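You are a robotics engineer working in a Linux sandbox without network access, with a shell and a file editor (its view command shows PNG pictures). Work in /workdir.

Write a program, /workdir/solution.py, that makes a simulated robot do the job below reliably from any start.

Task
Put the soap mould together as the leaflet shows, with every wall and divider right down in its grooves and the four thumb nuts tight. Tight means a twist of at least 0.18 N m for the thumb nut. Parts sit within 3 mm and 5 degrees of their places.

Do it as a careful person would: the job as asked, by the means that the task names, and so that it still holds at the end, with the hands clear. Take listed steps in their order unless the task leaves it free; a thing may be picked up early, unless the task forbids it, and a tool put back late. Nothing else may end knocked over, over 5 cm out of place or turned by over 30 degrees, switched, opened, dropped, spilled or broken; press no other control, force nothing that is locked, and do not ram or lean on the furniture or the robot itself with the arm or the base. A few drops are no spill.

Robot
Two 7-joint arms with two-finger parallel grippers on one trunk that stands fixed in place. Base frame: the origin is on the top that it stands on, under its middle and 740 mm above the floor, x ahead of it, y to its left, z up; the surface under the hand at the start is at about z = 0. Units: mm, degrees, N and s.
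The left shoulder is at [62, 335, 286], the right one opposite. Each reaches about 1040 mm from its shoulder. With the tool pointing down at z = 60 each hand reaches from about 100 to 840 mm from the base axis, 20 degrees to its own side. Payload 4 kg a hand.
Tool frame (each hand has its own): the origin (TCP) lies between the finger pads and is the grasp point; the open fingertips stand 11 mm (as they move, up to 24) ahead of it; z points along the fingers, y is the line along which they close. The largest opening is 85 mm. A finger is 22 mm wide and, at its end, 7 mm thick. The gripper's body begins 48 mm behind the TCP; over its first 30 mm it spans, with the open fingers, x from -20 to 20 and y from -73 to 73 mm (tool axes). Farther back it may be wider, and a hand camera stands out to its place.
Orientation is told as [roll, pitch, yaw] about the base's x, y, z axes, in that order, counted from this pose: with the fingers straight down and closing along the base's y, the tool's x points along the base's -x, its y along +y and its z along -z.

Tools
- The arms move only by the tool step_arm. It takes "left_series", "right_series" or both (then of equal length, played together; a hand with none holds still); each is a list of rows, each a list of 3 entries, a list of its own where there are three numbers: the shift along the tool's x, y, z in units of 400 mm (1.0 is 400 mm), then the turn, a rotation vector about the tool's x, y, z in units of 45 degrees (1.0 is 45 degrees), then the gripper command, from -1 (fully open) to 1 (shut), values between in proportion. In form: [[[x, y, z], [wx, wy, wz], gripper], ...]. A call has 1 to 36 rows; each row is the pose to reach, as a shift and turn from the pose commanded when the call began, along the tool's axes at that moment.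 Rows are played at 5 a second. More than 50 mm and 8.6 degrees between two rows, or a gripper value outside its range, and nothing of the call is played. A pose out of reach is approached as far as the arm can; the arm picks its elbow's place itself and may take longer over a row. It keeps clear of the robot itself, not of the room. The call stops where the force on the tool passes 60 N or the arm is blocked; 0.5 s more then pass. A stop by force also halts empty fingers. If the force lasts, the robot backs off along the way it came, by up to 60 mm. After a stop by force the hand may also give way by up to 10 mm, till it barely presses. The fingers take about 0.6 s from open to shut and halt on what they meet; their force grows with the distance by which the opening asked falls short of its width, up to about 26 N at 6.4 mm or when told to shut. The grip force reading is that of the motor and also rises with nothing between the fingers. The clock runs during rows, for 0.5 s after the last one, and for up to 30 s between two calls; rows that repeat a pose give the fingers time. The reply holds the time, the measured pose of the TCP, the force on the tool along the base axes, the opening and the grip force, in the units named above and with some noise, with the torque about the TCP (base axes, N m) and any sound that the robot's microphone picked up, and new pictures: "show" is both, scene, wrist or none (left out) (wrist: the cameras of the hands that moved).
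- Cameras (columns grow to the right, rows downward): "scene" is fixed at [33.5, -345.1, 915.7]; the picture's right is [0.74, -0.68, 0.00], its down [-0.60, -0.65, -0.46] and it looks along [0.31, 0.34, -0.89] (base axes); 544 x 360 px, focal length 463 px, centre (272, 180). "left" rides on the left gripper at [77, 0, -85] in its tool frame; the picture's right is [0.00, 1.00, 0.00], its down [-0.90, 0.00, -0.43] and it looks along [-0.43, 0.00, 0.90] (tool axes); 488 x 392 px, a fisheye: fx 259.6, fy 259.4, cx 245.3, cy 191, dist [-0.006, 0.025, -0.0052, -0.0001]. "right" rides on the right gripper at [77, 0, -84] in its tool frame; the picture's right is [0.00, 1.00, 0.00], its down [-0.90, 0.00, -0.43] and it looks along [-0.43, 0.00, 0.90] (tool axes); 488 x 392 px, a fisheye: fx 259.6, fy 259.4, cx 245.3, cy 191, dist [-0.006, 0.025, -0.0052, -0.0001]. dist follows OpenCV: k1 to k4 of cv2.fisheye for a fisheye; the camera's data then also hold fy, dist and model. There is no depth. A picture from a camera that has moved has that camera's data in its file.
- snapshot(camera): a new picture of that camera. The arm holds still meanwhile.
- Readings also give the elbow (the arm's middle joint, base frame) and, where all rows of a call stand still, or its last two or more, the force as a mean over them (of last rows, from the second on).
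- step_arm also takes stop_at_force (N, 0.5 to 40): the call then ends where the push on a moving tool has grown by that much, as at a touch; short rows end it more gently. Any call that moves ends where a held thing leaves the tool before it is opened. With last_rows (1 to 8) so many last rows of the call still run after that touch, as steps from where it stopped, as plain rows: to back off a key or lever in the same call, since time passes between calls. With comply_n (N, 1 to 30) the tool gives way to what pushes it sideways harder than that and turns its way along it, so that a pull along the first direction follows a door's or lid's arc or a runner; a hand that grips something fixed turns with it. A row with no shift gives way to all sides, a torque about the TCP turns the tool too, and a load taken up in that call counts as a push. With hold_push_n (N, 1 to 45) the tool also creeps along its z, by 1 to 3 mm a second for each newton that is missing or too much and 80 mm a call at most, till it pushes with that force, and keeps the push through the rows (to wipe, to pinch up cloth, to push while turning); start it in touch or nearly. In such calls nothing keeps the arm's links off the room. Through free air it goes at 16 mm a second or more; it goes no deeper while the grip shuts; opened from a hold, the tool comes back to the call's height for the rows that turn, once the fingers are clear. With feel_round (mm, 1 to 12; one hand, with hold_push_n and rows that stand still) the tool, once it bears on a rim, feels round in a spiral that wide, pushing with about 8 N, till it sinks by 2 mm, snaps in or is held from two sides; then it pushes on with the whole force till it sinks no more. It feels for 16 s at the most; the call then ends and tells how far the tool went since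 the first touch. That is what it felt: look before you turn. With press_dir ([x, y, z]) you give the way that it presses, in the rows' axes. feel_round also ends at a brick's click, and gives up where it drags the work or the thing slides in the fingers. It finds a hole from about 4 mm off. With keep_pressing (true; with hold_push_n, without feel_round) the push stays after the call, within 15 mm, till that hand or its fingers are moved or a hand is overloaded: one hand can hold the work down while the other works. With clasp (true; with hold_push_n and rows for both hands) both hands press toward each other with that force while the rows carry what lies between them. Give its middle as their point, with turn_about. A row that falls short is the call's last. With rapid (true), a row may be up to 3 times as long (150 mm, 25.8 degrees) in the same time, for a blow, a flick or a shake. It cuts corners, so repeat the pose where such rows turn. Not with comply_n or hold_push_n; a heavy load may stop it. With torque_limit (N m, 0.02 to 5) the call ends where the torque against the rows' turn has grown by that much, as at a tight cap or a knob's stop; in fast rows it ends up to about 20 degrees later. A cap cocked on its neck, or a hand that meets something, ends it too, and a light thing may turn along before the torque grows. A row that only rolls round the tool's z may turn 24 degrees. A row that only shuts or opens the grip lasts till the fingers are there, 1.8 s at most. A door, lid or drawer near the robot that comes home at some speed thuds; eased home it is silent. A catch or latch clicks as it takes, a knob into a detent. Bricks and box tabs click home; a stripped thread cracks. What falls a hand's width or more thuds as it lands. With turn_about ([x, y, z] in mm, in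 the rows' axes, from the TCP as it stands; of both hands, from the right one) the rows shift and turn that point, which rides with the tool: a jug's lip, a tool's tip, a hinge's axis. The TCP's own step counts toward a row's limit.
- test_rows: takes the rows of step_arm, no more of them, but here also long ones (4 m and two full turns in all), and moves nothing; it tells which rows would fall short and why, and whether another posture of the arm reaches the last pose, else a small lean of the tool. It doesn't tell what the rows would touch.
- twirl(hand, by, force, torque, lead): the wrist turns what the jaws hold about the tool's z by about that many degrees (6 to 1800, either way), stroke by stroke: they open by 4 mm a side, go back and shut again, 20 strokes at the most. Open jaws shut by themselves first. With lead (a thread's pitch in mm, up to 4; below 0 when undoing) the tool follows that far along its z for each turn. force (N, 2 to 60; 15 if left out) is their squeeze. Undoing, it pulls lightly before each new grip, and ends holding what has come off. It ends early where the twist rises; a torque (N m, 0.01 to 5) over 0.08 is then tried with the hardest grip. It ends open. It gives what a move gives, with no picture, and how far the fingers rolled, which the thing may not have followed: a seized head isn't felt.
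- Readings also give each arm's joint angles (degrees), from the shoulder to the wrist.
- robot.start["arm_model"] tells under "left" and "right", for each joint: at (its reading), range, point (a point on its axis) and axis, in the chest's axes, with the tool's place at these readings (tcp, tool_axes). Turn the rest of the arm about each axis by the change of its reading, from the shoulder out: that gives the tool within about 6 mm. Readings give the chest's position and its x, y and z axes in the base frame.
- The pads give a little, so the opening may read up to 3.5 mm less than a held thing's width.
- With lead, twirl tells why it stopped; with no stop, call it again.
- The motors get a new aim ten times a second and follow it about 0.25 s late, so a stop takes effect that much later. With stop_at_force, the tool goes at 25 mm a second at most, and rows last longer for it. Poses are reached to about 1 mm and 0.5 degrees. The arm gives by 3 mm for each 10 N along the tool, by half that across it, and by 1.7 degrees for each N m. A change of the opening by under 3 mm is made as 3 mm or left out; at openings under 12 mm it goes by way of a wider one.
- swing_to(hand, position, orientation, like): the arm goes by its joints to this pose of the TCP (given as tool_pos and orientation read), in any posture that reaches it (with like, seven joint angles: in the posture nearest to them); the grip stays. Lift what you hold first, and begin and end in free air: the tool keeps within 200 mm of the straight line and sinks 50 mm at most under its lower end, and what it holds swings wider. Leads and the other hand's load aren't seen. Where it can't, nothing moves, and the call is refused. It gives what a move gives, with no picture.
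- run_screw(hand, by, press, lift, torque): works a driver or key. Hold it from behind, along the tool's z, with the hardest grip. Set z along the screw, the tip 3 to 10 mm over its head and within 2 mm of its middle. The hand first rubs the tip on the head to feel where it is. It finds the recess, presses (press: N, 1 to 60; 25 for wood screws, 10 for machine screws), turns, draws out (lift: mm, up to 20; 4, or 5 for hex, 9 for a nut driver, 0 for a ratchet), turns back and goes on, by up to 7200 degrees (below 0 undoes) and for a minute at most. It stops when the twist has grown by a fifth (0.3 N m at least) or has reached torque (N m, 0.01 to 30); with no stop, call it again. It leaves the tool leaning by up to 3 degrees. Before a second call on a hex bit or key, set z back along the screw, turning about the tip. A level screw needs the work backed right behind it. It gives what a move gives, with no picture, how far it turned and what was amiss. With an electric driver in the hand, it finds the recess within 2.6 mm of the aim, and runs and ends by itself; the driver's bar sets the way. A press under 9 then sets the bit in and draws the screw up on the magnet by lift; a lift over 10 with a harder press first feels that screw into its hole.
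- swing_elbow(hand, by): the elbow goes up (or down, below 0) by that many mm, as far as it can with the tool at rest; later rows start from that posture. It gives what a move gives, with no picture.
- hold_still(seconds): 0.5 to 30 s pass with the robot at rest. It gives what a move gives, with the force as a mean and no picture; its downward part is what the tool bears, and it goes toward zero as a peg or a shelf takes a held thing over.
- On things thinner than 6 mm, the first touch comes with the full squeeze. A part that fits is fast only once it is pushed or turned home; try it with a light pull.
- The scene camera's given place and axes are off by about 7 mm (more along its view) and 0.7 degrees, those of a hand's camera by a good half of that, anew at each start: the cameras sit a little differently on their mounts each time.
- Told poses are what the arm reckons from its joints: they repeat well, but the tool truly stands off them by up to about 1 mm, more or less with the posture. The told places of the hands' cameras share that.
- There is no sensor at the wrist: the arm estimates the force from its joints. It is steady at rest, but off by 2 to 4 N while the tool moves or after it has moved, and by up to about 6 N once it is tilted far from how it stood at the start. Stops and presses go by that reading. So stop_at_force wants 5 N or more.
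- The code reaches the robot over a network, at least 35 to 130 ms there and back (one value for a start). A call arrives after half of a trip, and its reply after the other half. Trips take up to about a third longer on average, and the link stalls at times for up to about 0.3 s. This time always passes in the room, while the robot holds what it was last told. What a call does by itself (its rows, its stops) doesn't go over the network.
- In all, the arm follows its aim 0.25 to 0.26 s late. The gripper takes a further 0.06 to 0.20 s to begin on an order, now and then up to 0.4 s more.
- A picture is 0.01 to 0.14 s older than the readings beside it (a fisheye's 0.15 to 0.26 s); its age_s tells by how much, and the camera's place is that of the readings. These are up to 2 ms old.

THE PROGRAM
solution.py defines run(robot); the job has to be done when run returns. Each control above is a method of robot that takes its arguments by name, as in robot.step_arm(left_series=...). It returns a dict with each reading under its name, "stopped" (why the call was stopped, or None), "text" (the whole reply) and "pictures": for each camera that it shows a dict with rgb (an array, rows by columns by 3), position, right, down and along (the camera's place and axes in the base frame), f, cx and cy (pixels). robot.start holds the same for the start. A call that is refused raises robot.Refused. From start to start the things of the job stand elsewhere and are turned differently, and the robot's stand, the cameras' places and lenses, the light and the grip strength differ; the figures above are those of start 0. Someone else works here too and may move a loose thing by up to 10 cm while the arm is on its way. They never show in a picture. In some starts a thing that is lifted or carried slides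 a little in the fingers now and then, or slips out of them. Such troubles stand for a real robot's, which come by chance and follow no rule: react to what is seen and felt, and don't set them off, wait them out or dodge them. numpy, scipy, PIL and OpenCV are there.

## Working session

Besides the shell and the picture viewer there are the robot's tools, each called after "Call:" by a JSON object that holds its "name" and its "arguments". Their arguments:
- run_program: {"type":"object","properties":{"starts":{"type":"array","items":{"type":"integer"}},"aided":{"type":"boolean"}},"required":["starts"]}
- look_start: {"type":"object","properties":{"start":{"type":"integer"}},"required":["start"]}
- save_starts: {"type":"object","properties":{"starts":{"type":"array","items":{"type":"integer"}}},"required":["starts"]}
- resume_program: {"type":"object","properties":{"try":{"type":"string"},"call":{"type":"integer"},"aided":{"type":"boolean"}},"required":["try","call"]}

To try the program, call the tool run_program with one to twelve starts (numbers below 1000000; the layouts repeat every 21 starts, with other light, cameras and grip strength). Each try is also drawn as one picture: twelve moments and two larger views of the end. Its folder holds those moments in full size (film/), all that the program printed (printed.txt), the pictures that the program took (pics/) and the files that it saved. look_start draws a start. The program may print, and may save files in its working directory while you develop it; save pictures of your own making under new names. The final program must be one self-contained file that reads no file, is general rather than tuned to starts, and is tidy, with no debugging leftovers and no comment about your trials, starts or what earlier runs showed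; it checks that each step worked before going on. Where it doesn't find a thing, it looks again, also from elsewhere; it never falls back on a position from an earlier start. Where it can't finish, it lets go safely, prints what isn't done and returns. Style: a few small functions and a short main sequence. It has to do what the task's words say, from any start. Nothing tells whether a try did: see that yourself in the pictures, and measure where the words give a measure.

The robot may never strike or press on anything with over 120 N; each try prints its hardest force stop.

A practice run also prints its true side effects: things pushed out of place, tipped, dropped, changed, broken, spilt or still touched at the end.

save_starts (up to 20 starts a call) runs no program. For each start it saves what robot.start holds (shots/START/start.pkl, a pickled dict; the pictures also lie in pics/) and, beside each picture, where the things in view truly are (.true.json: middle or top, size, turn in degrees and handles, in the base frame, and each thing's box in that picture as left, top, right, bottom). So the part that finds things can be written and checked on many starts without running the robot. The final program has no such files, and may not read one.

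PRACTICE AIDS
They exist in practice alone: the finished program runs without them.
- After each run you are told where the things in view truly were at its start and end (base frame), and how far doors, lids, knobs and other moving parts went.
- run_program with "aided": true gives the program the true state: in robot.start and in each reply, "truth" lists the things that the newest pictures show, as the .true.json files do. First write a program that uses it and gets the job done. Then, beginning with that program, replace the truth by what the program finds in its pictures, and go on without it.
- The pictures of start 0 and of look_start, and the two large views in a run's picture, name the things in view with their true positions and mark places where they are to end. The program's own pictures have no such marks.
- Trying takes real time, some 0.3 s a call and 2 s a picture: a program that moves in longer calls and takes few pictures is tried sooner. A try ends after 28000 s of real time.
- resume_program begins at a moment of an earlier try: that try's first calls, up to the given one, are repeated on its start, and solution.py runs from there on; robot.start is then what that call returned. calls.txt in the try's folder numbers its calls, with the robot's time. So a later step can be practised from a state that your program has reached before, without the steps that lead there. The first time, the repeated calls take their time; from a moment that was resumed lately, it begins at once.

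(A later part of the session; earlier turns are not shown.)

Call:
{"name": "run_program", "arguments": {"starts": [13,5], "aided": true}}

```text
start 13: the program ran to its end; ended at 142 s after 145 calls; force stops 0; side effects: none; picture: runs/006_start13/film.png
truly, at the start (base frame, mm): mould base middle [410.0, 140.0, 53.0], turned -90.0 degrees; long wall middle [380.0, 370.0, 34.0], turned 0.0 degrees; end wall middle [302.0, -150.0, 34.0], turned 180.0 degrees; clamp bar middle [360.0, -258.0, 25.0], turned -90.0 degrees; long wall middle [380.0, 316.0, 34.0], turned 0.0 degrees; end wall middle [458.0, -150.0, 34.0], turned 0.0 degrees; clamp bar middle [360.0, -312.0, 25.0], turned -90.0 degrees; long divider middle [380.0, 425.0, 30.0], turned 0.0 degrees; short divider middle [306.0, -205.0, 30.0], turned 0.0 degrees; short divider middle [454.0, -205.0, 30.0], turned 0.0 degrees; short divider middle [350.0, 480.0, 30.0], turned 0.0 degrees; thumb nut middle [238.0, 230.0, 17.0], turned -107.0 degrees; thumb nut middle [255.0, 180.0, 17.0], turned -90.0 degrees; thumb nut middle [255.0, 115.0, 17.0], turned -90.0 degrees; thumb nut middle [255.0, 50.0, 17.0], turned -90.0 degrees; mould board middle [380.0, 95.0, 11.0], turned -90.0 degrees
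truly, at the end (base frame, mm): mould base middle [410.0, 140.0, 53.0], turned -90.0 degrees; long wall middle [380.0, 370.0, 34.0], turned 0.0 degrees; end wall middle [302.0, -150.0, 34.0], turned 180.0 degrees; clamp bar middle [360.0, -258.0, 25.0], turned -90.0 degrees; long wall middle [380.0, 316.0, 34.0], turned 0.0 degrees; end wall middle [458.0, -150.0, 34.0], turned 0.0 degrees; clamp bar middle [360.0, -312.0, 25.0], turned -90.0 degrees; long divider middle [380.0, 425.0, 30.0], turned 0.0 degrees; short divider middle [306.0, -205.0, 30.0], turned 0.0 degrees; short divider middle [454.0, -205.0, 30.0], turned 0.0 degrees; short divider middle [350.0, 480.0, 30.0], turned 0.0 degrees; thumb nut middle [238.0, 230.0, 17.0], turned -107.0 degrees; thumb nut middle [255.0, 180.0, 17.0], turned -90.0 degrees; thumb nut middle [255.0, 115.0, 17.0], turned -90.0 degrees; thumb nut middle [255.0, 50.0, 17.0], turned -90.0 degrees; blue t-shirt middle [161.0, 672.0, 37.0], its own corners (two of the hem, then the upper outer ends) [[143.0, 630.0, 8.0], [148.0, 696.0, 7.0], [143.0, 763.0, 7.0], [204.0, 617.0, 7.0]], the middle of its top edge [171.0, 711.0, 42.0], 20% lying open
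s (array([-0.12,  0.2 ,  0.8 ]), array([ 0.1, -0.1,  0.1])) [-54.3, 32.3, -63.7, 128.0, 42.9, 45.1, 141.2] 76.1
lparts (array([-0.22,  0.  ,  0.1 ]), array([0.1, 0. , 0.1])) [-42.5, 38.2, -59.5, 116.4, 43.6, 50.9, 138.3] 78.2
lparts (array([-0.72, -0.2 ,  0.4 ]), array([ 0.1, -0.1,  0.1])) [-61.0, 35.8, -62.8, 122.8, 44.3, 48.4, 150.3] 80.5
lparts (array([-0.72,  0.  ,  0.7 ]), array([ 0.1, -0.1,  0.1])) [-67.1, 38.9, -62.4, 117.8, 45.4, 51.6, 158.8] 82.6
base (array([0.46, 0.3 , 0.5 ]), array([0., 0., 0.])) [31.2, 53.7, -52.8, 58.3, 40.3, 84.0, 105.8] 89.5
base (array([0.85, 0.3 , 0.2 ]), array([ 0. ,  0. , -0.1])) [30.4, 58.2, -50.5, 61.8, 42.3, 76.9, 105.2] 91.6
base (array([0.1 , 0.74, 0.4 ]), array([ 0. ,  0.1, -0.1])) [35.0, 44.8, -35.4, 67.1, 24.8, 75.4, 21.4] 96.8
base (array([0.4 , 0.65, 0.6 ]), array([ 0. ,  0.1, -0.1])) [33.6, 47.1, -33.7, 75.6, 26.5, 65.2, 20.0] 98.9
base (array([0.94, 0.5 , 0.4 ]), array([-0. ,  0.1, -0. ])) [48.0, 41.7, -13.9, 66.4, 9.5, 73.0, -61.2] 104.0
base (array([0.25, 0.1 , 0.5 ]), array([-0. ,  0.1, -0. ])) [49.1, 44.2, -13.1, 74.2, 10.1, 62.8, -63.2] 106.1
rparts (array([-0.08, -0.1 ,  0.2 ]), array([-0. ,  0.2,  0. ])) [13.4, 26.1, -14.1, 114.9, 9.4, 40.3, -33.3] 109.3
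rparts (array([-0.08,  0.8 ,  0.3 ]), array([-0. ,  0.1, -0. ])) [-3.0, 20.2, -13.8, 125.5, 8.1, 35.3, -16.6] 111.8
rparts (array([ 0.1 ,  0.42, -0.3 ]), array([ 0.2,  0. , -0. ])) [-9.3, 19.3, -41.0, 133.7, 22.8, 33.5, 40.8] 115.8
rparts (array([0.6 , 0.22, 0.6 ]), array([ 0.2,  0. , -0. ])) [-9.8, 33.5, -36.2, 108.3, 26.5, 46.6, 49.6] 118.3
rparts (array([ 0.4 ,  0.52, -0.4 ]), array([ 0.2,  0. , -0. ])) [-24.5, 23.0, -39.3, 127.7, 24.2, 36.6, 57.7] 120.6
rparts (array([0.  , 0.42, 0.2 ]), array([ 0.2,  0. , -0. ])) [0.5, 26.6, -37.2, 120.9, 24.8, 39.9, 35.9] 124.4
rparts (array([ 0.18,  0.7 , -0.2 ]), array([-0.1, -0.1, -0.1])) [-10.9, 36.7, -61.9, 121.0, 44.4, 49.3, 101.9] 128.6
rparts (array([0.08, 0.3 , 0.1 ]), array([-0.1, -0.1, -0.1])) [-10.6, 48.9, -57.3, 95.1, 45.9, 62.5, 119.3] 131.1
rparts (array([0.28, 0.4 , 0.3 ]), array([-0.1, -0.1, -0.1])) [-22.3, 35.1, -64.7, 125.3, 44.9, 47.7, 108.4] 135.1
rparts (array([-0.02, -0.2 , -0.3 ]), array([-0.1, -0.1, -0.1])) [-18.8, 48.0, -59.0, 98.8, 46.8, 61.3, 123.6] 137.6
rparts (array([-0.32,  0.  , -0.2 ]), array([-0.1, -0.1, -0.1])) [-38.8, 36.0, -66.9, 126.3, 46.6, 48.4, 121.4] 140.0
rparts (array([0.28, 0.  , 0.1 ]), array([-0.1, -0.1, -0.1])) [-32.8, 44.5, -62.2, 108.7, 47.6, 57.5, 128.8] 142.3

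start 5: the program ran to its end; ended at 137 s after 145 calls; force stops 0; side effects: none; picture: runs/006_start5/film.png
truly, at the start (base frame, mm): mould base middle [410.0, 140.0, 53.0], turned -90.0 degrees; long wall middle [380.0, 370.0, 34.0], turned 0.0 degrees; end wall middle [302.0, -150.0, 34.0], turned 180.0 degrees; clamp bar middle [360.0, -258.0, 25.0], turned -90.0 degrees; long wall middle [380.0, 316.0, 34.0], turned 0.0 degrees; end wall middle [458.0, -150.0, 34.0], turned 0.0 degrees; clamp bar middle [360.0, -312.0, 25.0], turned -90.0 degrees; long divider middle [380.0, 425.0, 30.0], turned 0.0 degrees; short divider middle [306.0, -205.0, 30.0], turned 0.0 degrees; short divider middle [454.0, -205.0, 30.0], turned 0.0 degrees; short divider middle [350.0, 480.0, 30.0], turned 0.0 degrees; thumb nut middle [255.0, 245.0, 17.0], turned -90.0 degrees; thumb nut middle [255.0, 180.0, 17.0], turned -90.0 degrees; thumb nut middle [221.0, 96.0, 11.0], turned 149.0 degrees; thumb nut middle [234.0, 39.0, 17.0], turned -136.0 degrees; mould leaflet middle [645.0, 95.0, 133.0], turned -90.0 degrees
truly, at the end (base frame, mm): mould base middle [410.0, 140.0, 53.0], turned -90.0 degrees; long wall middle [380.0, 370.0, 34.0], turned 0.0 degrees; end wall middle [302.0, -150.0, 34.0], turned 180.0 degrees; clamp bar middle [360.0, -258.0, 25.0], turned -90.0 degrees; long wall middle [380.0, 316.0, 34.0], turned 0.0 degrees; end wall middle [458.0, -150.0, 34.0], turned 0.0 degrees; clamp bar middle [360.0, -312.0, 25.0], turned -90.0 degrees; long divider middle [380.0, 425.0, 30.0], turned 0.0 degrees; short divider middle [306.0, -205.0, 30.0], turned 0.0 degrees; short divider middle [454.0, -205.0, 30.0], turned 0.0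 degrees; short divider middle [350.0, 480.0, 30.0], turned 0.0 degrees; thumb nut middle [255.0, 245.0, 17.0], turned -90.0 degrees; thumb nut middle [255.0, 180.0, 17.0], turned -90.0 degrees; thumb nut middle [221.0, 96.0, 11.0], turned 149.0 degrees; thumb nut middle [234.0, 39.0, 17.0], turned -136.0 degrees; blue t-shirt middle [161.0, 672.0, 37.0], its own corners (two of the hem, then the upper outer ends) [[143.0, 630.0, 8.0], [148.0, 696.0, 7.0], [143.0, 763.0, 7.0], [204.0, 617.0, 7.0]], the middle of its top edge [171.0, 711.0, 42.0], 20% lying open
]), array([-0.1,  0.1,  0.1])) [-41.6, 23.4, -42.8, 128.3, 26.5, 37.2, 159.4] 71.9
lparts (array([-0.22, -0.2 , -0.3 ]), array([-0.1,  0.1,  0.1])) [-31.7, 30.2, -40.6, 116.7, 28.4, 43.2, 153.6] 73.9
lparts (array([-0.62, -0.4 ,  0.2 ]), array([-0.1,  0.1,  0.1])) [-53.1, 29.0, -48.5, 122.9, 32.8, 42.0, 162.6] 76.0
lparts (array([-0.72,  0.2 , -0.1 ]), array([-0.1,  0.1,  0.1])) [-65.0, 36.6, -57.8, 117.7, 41.7, 49.2, 162.7] 78.0
base (array([0.06, 0.3 , 0.  ]), array([ 0.1, -0. , -0.1])) [30.6, 54.6, -55.3, 58.4, 42.2, 84.7, 104.7] 84.9
base (array([0.25, 0.3 , 0.  ]), array([-0. , -0. , -0.1])) [29.7, 58.9, -52.8, 61.9, 44.3, 77.6, 104.2] 86.9
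base (array([ 1.3 , -0.26, -0.4 ]), array([-0.2, -0. ,  0.1])) [34.0, 45.4, -37.7, 67.1, 26.8, 75.9, 20.5] 92.7
base (array([ 1.  ,  0.15, -0.1 ]), array([-0.2, -0. ,  0.1])) [32.7, 47.8, -35.8, 75.5, 28.5, 65.8, 18.8] 94.7
base (array([ 0.64,  0.  , -0.5 ]), array([ 0. ,  0.2, -0.1])) [47.0, 42.0, -15.8, 66.5, 10.8, 73.1, -62.1] 99.8
base (array([ 0.65,  0.3 , -0.7 ]), array([ 0. , -0.1, -0. ])) [47.6, 44.6, -16.1, 74.4, 12.8, 62.7, -65.2] 101.9
rparts (array([ 0.32,  1.3 , -0.6 ]), array([ 0. , -0.2, -0. ])) [11.4, 26.5, -17.2, 115.0, 11.9, 40.0, -35.9] 106.0
rparts (array([ 0.12,  0.8 , -0.7 ]), array([ 0. , -0.2, -0. ])) [-5.6, 20.5, -17.1, 125.7, 10.4, 34.9, -19.0] 108.2
rparts (array([0.5 , 0.92, 0.  ]), array([-0. ,  0.1,  0.1])) [-11.8, 20.4, -44.7, 133.3, 25.6, 34.6, 37.6] 112.1
rparts (array([-0.1 ,  0.32,  0.1 ]), array([-0. ,  0.1,  0.1])) [-11.6, 34.6, -39.5, 108.3, 29.3, 47.7, 46.9] 115.3
rparts (array([-0.5 ,  0.62,  0.2 ]), array([-0. ,  0.1,  0.1])) [-26.8, 23.9, -42.9, 127.6, 26.9, 37.6, 54.7] 117.5
rparts (array([-0.7 ,  0.62, -0.2 ]), array([-0. ,  0.1,  0.1])) [-2.2, 28.0, -41.5, 120.7, 28.2, 41.2, 32.3] 119.6
rparts (array([ 0.08,  0.2 , -0.3 ]), array([0.2, 0. , 0.1])) [-12.7, 38.5, -65.0, 121.0, 46.5, 50.8, 100.0] 123.6
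rparts (array([-0.42,  0.  ,  0.1 ]), array([0.2, 0. , 0.1])) [-12.3, 50.9, -61.0, 95.1, 48.6, 64.3, 117.5] 126.0
rparts (array([0.08, 0.4 , 0.1 ]), array([-0.1, -0. ,  0.1])) [-23.6, 37.3, -67.8, 125.2, 47.4, 49.9, 105.8] 129.9
rparts (array([ 0.28, -0.3 ,  0.4 ]), array([-0.1, -0. ,  0.1])) [-19.9, 49.6, -61.8, 98.6, 48.9, 63.2, 122.2] 132.2
rparts (array([-0.22,  0.7 , -0.3 ]), array([-0.1, -0. ,  0.1])) [-39.8, 38.2, -69.9, 126.1, 48.8, 50.7, 119.0] 134.6
rparts (array([ 0.38, -0.1 , -0.2 ]), array([-0.1, -0. ,  0.1])) [-33.8, 46.3, -64.9, 108.5, 49.7, 59.4, 127.1] 136.8
```

```bash
cd /workdir; cat > dev/geo.py <<'E'
import numpy as np, cv2, pickle
from scipy.spatial.transform import Rotation as Rot
from scipy.optimize import least_squares
class View:
    def __init__(s,pic,delta=np.zeros(6)):
        s.pic=pic; s.img=pic['rgb'].astype(np.float32)
        A=np.array([pic['right'],pic['down'],pic['along']],float).T
        u,_,vt=np.linalg.svd(A); s.A0=u@vt; s.c0=np.array(pic['position'],float); s.set(delta)
    def set(s,d):
        s.c=s.c0+s.A0@d[:3]; s.A=s.A0@Rot.from_rotvec(d[3:6],degrees=True).as_matrix(); return s
    def proj(s,P):
        q=(P-s.c)@s.A; r=np.hypot(q[...,0],q[...,1])+1e-9; th=np.arctan2(r,q[...,2]); k=s.pic['dist']; t2=th*th
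        g=th*(1+t2*(k[0]+t2*(k[1]+t2*(k[2]+t2*k[3]))))/r
        return np.stack([s.pic['f']*g*q[...,0]+s.pic['cx'],s.pic['fy']*g*q[...,1]+s.pic['cy']],-1)
    def sample(s,uv,interp=cv2.INTER_CUBIC):
        return cv2.remap(s.img,uv[...,0].astype(np.float32),uv[...,1].astype(np.float32),interp)
    def ortho(s,x0,x1,y0,y1,z,res=0.25):
        X,Y=np.meshgrid(np.arange(x0,x1,res),np.arange(y0,y1,res),indexing='ij')
        return s.sample(s.proj(np.stack([X,Y,np.full_like(X,z)],-1)))
def free(uv):
    u,v=uv[...,0],uv[...,1]
    ok=(u>6)&(u<481)&(v>6)&(v<385)&(np.hypot(u-245,v-191)<270)
    return ok&((v<222)|((np.abs(u-250)<75)&(v<340)))
def find_edges(v,P,D,reach):
    uv=v.proj(P); t=v.proj(P+0.5*D)-uv; t/=np.linalg.norm(t,axis=1,keepdims=True)+1e-9
    n=np.stack([-t[:,1],t[:,0]],1); o=np.arange(-reach-1,reach+1.01,0.25)
    prof=sum(v.sample(uv[:,None]+n[:,None]*o[None,:,None]+k*t[:,None]) for k in (-1.5,0,1.5))/3
    g=np.linalg.norm(prof[:,4:]-prof[:,:-4],axis=2); oo=o[2:-2]
    i=np.clip(g.argmax(1),1,len(oo)-2); r=np.arange(len(P))
    a,b,c=g[r,i-1],g[r,i],g[r,i+1]
    off=oo[i]+0.25*np.clip(0.5*(a-c)/(a-2*b+c-1e-9),-1,1)
    ok=free(uv)&(b>=a)&(b>=c)&(b>4)
    return uv+n*off[:,None],n,b*ok
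def seg(a,b,step=4,trim=2):
    a=np.array(a,float);b=np.array(b,float);L=np.linalg.norm(b-a);n=max(1,int((L-2*trim)/step))
    s=trim+(np.arange(n)+.5)/n*(L-2*trim)
    return a+np.outer(s,(b-a)/L),np.tile((b-a)/L,(n,1))
E
cat > dev/cal0.py <<'E'
import sys; sys.path.insert(0,'/workdir/dev')
from geo import *
for st in (13,5):
  log=pickle.load(open(f'/workdir/runs/006_start{st}/log.pkl','rb')); out={}
  for side in ('left','right'):
    vs=[View(l['pic']) for l in log if l['tag']=='base' and l['side']==side]
    x=np.array([0,0,0,0,0,0, 410,140,0, 63,97,27.])
    U=np.linspace(-.92,.92,30)
    def pts(x):
        a,b,z=x[9:12]; o=np.ones_like(U)
        P=np.vstack([np.c_[a*o,b*U],np.c_[-a*o,b*U],np.c_[a*U,b*o],np.c_[a*U,-b*o]]); D=np.repeat([[0,1,0],[0,1,0],[1,0,0],[1,0,0]],len(U),0).astype(float)
        R=Rot.from_euler('z',x[8],degrees=True).as_matrix()
        return np.c_[P,np.full(len(P),z)]@R.T+[x[6],x[7],0],D@R.T
    for reach in (14,8,4,2,2):
        P,D=pts(x); M=[find_edges(v.set(x[:6]),P,D,reach) for v in vs]
        def res(x):
            P,_=pts(x)
            return np.concatenate([(((v.set(x[:6]).proj(P)-q)*n).sum(1))[w>12] for v,(q,n,w) in zip(vs,M)])
        r=least_squares(res,x,loss='soft_l1',f_scale=0.3); x=r.x
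    print(st,side,x.round(2),np.median(np.abs(r.fun)),len(r.fun))
    # per view offsets
    offs=[]
    for v,(q,n,w) in zip(vs,M):
        v.set(x[:6])
        def res1(d):
            y=x.copy(); y[6:9]+=d[:3]; y[11]+=d[3]; return ((v.proj(pts(y)[0])-q)*n).sum(1)[w>12]
        r1=least_squares(res1,np.zeros(4),loss='soft_l1',f_scale=0.3); offs.append(r1.x.round(2).tolist()+[round(np.median(np.abs(r1.fun)),2)])
    if st==13: print(offs)
    out[side]=x
  pickle.dump(out,open(f'/workdir/dev/cal{st}.pkl','wb'))
E
python3 dev/cal0.py
```

```text
13 left [-1.9600e+00 -1.6790e+01  2.9930e+01 -4.0000e-02 -3.4000e-01 -5.0000e-02
  4.1009e+02  1.3977e+02 -9.0000e-02  6.3330e+01  9.7280e+01 -1.2260e+01] 0.15732475332750862 1818
[[-0.11, -0.26, -0.1, -0.07, np.float64(0.09)], [0.17, -0.08, -0.07, 0.14, np.float64(0.09)], [-0.15, 0.12, -0.03, 0.29, np.float64(0.1)], [-0.14, 0.01, 0.02, 0.09, np.float64(0.1)], [0.16, 0.06, 0.01, 0.39, np.float64(0.11)], [-0.13, -0.04, 0.03, 0.04, np.float64(0.09)], [-0.07, 0.08, -0.06, 0.37, np.float64(0.07)], [-0.09, 0.25, 0.07, 0.03, np.float64(0.1)], [0.27, 0.12, -0.01, -0.45, np.float64(0.11)], [0.1, -0.11, 0.08, -0.1, np.float64(0.08)], [-0.14, 0.06, 0.03, -0.21, np.float64(0.11)], [0.01, 0.08, 0.1, -0.07, np.float64(0.09)], [-0.08, 0.04, -0.04, 0.0, np.float64(0.11)], [0.04, -0.04, -0.03, -0.11, np.float64(0.09)], [-0.2, -0.12, 0.01, 0.38, np.float64(0.11)], [0.04, -0.1, -0.04, -0.5, np.float64(0.09)]]
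13 right [-2.7800e+00 -3.7130e+01  8.6760e+01 -4.1000e-01 -8.0000e-02 -8.9000e-01
  4.1116e+02  1.4054e+02  7.5000e-01  6.3770e+01  9.7960e+01 -6.8990e+01] 0.12433004272374527 690
[[0.13, 0.08, -0.04, 0.21, np.float64(0.11)], [-0.12, -0.11, 0.04, 0.44, np.float64(0.11)], [0.01, -0.07, 0.03, -0.08, np.float64(0.08)], [-0.02, 0.14, -0.07, -0.01, np.float64(0.09)], [0.16, 0.09, 0.05, -0.09, np.float64(0.09)], [-0.19, -0.08, -0.01, -0.32, np.float64(0.1)]]
5 left [ 6.7000e-01 -6.9500e+00  1.8730e+01  9.0000e-02  1.0000e-02  1.8000e-01
  4.0948e+02  1.3909e+02 -1.3000e-01  6.3430e+01  9.7400e+01  9.5400e+00] 0.15592991221625302 1718
5 right [ 1.2400e+00  4.7980e+01 -9.2110e+01 -3.3000e-01 -6.9000e-01  2.3800e+00
  4.1087e+02  1.4043e+02 -2.3200e+00  6.3340e+01  9.7450e+01  1.2980e+02] 0.16687325574838976 689
```

```bash
cd /workdir; cat > dev/cal1.py <<'E'
import sys; sys.path.insert(0,'/workdir/dev')
from geo import *
np.set_printoptions(suppress=True,linewidth=200)
for st in (13,5):
  log=pickle.load(open(f'/workdir/runs/006_start{st}/log.pkl','rb')); out={}
  for side in ('left','right'):
    vs=[View(l['pic']) for l in log if l['tag']=='base' and l['side']==side]
    x=np.array([0,0,0,0,0,0, 410,140,0, 63.3,97.3,27., 150])
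    U=np.linspace(-.92,.92,30)
    def pts(x):
        a,b,z=x[9:12]; o=np.ones_like(U)
        P=np.vstack([np.c_[a*o,b*U],np.c_[-a*o,b*U],np.c_[a*U,b*o],np.c_[a*U,-b*o]]); D=np.repeat([[0,1,0],[0,1,0],[1,0,0],[1,0,0]],len(U),0).astype(float)
        P=np.c_[P,np.full(len(P),z)]
        Q=np.r_[np.c_[-30-x[12]*o,U*200-45,9*o],np.c_[-30+x[12]*o,U*50-210,9*o]]
        P=np.r_[P,Q]; D=np.r_[D,np.tile([0,1,0],(len(Q),1))]
        R=Rot.from_euler('z',x[8],degrees=True).as_matrix()
        return P@R.T+[x[6],x[7],0],D@R.T
    for reach in (12,8,4,2,2):
        P,D=pts(x); M=[find_edges(v.set(x[:6]),P,D,reach) for v in vs]
        def res(x):
            P,_=pts(x)
            return np.concatenate([(((v.set(x[:6]).proj(P)-q)*n).sum(1))[w>12] for v,(q,n,w) in zip(vs,M)]+[x[:3]*0.05,x[3:6]*.5])
        r=least_squares(res,x,loss='soft_l1',f_scale=0.3); x=r.x
    print(st,side,x.round(2),np.median(np.abs(r.fun)),len(r.fun))
    out[side]=x
  pickle.dump(out,open(f'/workdir/dev/cal{st}.pkl','wb'))
log=pickle.load(open(f'/workdir/runs/006_start13/log.pkl','rb')); x=pickle.load(open('/workdir/dev/cal13.pkl','rb'))['left']
ims=[]
for i in (3,6,7,11):
    v=View(log[i]['pic'],x[:6]); print(v.c)
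    ims.append(v.ortho(290,390,180,285,x[11],0.16))
cv2.imwrite('v/t.png',np.vstack([np.hstack(ims[:2]),np.hstack(ims[2:])])[...,::-1].clip(0,255).astype(np.uint8))
E
python3 dev/cal1.py
```

```text
13 left [ -1.93   0.51  -6.18  -0.01  -0.35  -0.06 410.12 139.74  -0.07  63.33  97.27  27.75 149.87] 0.16423111106343716 2111
13 right [ -2.94   4.72  -0.39  -0.38  -0.15  -0.55 411.14 140.39   0.4   63.72  97.89  27.83 150.83] 0.13179945367042378 828
5 left [  0.65   0.79   2.57   0.1    0.02   0.18 409.47 139.1   -0.12  63.43  97.39  27.45 149.79] 0.16030591823778753 2005
5 right [  1.98   5.18   0.07  -0.13  -0.43   0.83 411.   140.38  -0.81  62.99  96.98  29.1  150.11] 0.1881272786976987 847
[366.99674178 248.77037115 220.79678768]
[341.33288587  98.29964518 220.89680537]
[481.63376919  98.90059998 220.59687312]
[451.98535014 252.5227246  220.70585364]
```

View /workdir/v/t.png

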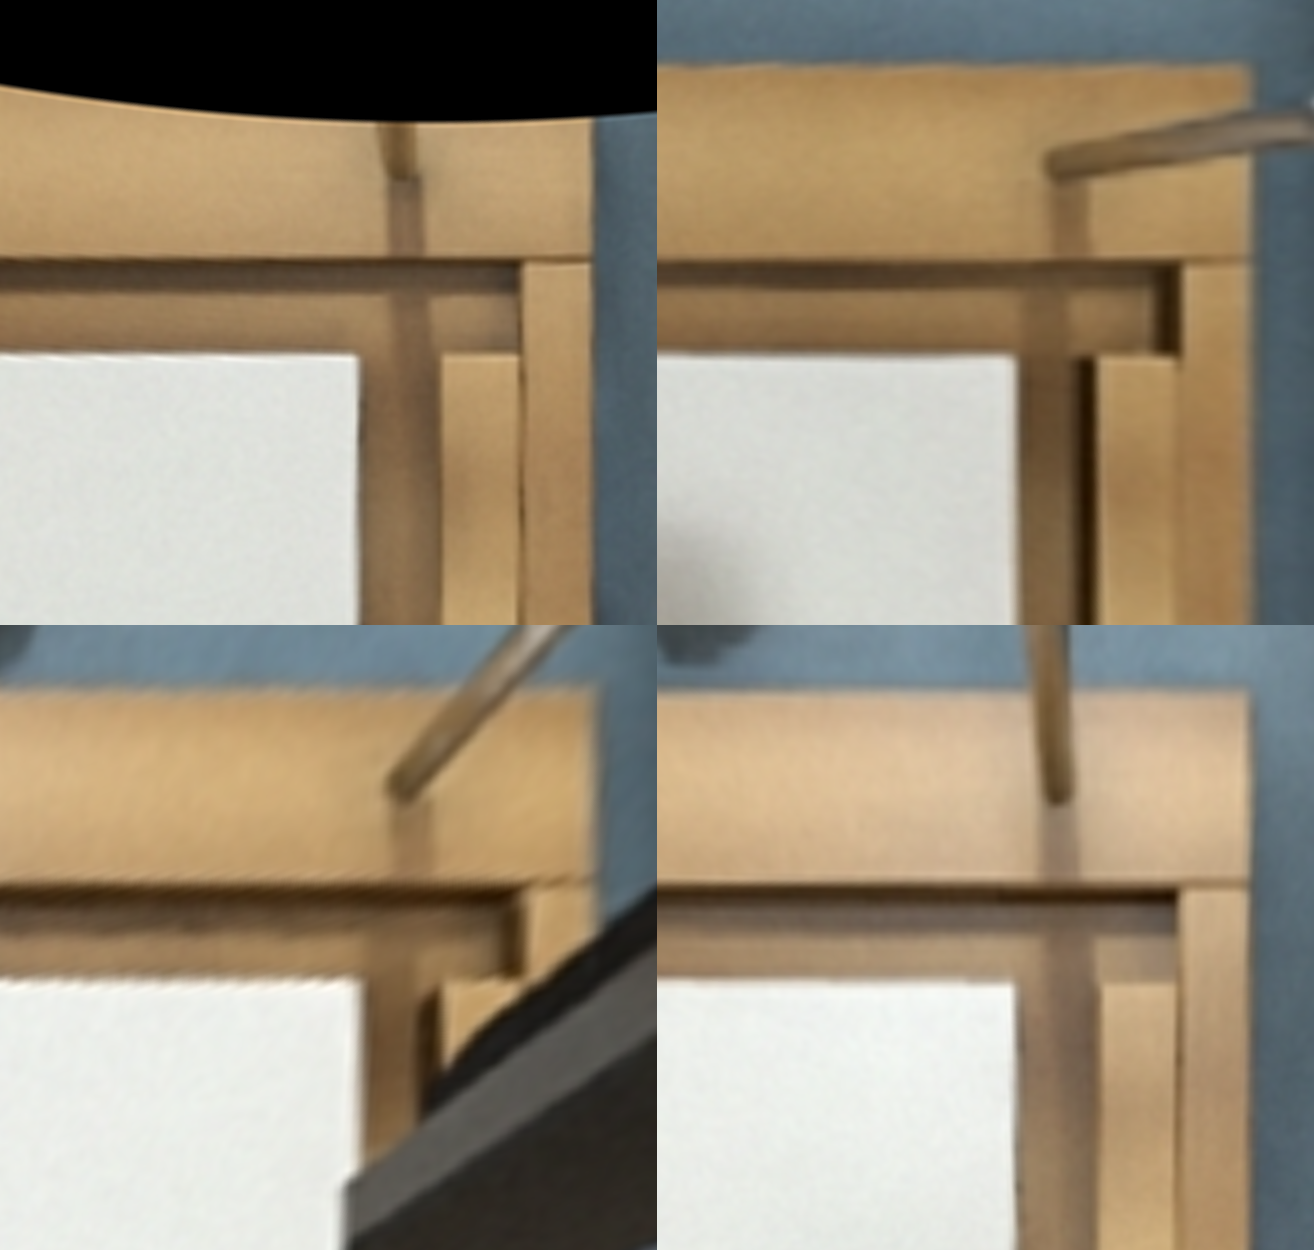

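```bash
cd /workdir; cat > dev/look1.py <<'E'
import sys; sys.path.insert(0,'/workdir/dev')
from geo import *
np.set_printoptions(suppress=True,linewidth=200)
log=pickle.load(open(f'/workdir/runs/006_start13/log.pkl','rb')); cal=pickle.load(open('/workdir/dev/cal13.pkl','rb'))
V={i:View(l['pic'],cal[l['side']][:6]) for i,l in enumerate(log)}
for i,v in V.items():
    if log[i]['tag']!='base': print(i,log[i]['side'],v.c.round())
def plane(v,o,a,b,na,nb,res):
    A,B=np.meshgrid(np.arange(0,na,res),np.arange(0,nb,res))
    im=v.sample(v.proj(np.array(o,float)+A[...,None]*np.array(a)+B[...,None]*np.array(b)))
    im=(255*(im.clip(0,255)/np.percentile(im,99.5)).clip(0,1)**0.8).astype(np.uint8)[...,::-1].copy()
    for k in range(0,int(na),10): cv2.line(im,(int(k/res),0),(int(k/res),8 if k%50 else 16),(0,0,255),1)
    for k in range(0,int(nb),10): cv2.line(im,(0,int(k/res)),(8,int(k/res)),(0,0,255),1)
    return im
if __name__=='__main__':
  r=0.17
  ims=[plane(V[23],[250,300,59],[1,0,0],[0,1,0],260,30,r),
     plane(V[24],[250,355,59],[1,0,0],[0,1,0],260,30,r),
     plane(V[17],[250,377,65],[1,0,0],[0,0,-1],260,60,r),
     plane(V[21],[250,423,55],[1,0,0],[0,0,-1],260,50,r),
     plane(V[19],[250,423,55],[1,0,0],[0,0,-1],260,50,r),
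     ]
  cv2.imwrite('v/t.png',np.vstack(ims))
E
python3 dev/look1.py
```

```text
16 left [473. 347. 206.]
17 left [473. 453. 206.]
18 left [301. 311. 206.]
19 left [381. 311. 206.]
20 left [451. 311. 206.]
21 left [381. 366. 206.]
22 left [381. 436. 205.]
23 left [275. 314. 206.]
24 left [275. 368. 206.]
25 left [345. 341. 206.]
26 left [295. 423. 206.]
27 left [305. 478. 206.]
34 right [ 479. -172.  202.]
35 right [ 449. -281.  202.]
36 right [ 300. -147.  202.]
37 right [ 455. -147.  203.]
38 right [ 358. -222.  202.]
39 right [358. -92. 202.]
40 right [ 275. -152.  201.]
41 right [ 430. -152.  202.]
42 right [ 276. -207.  202.]
43 right [ 429. -208.  201.]
44 right [ 293. -287.  201.]
45 right [ 393. -287.  202.]
```

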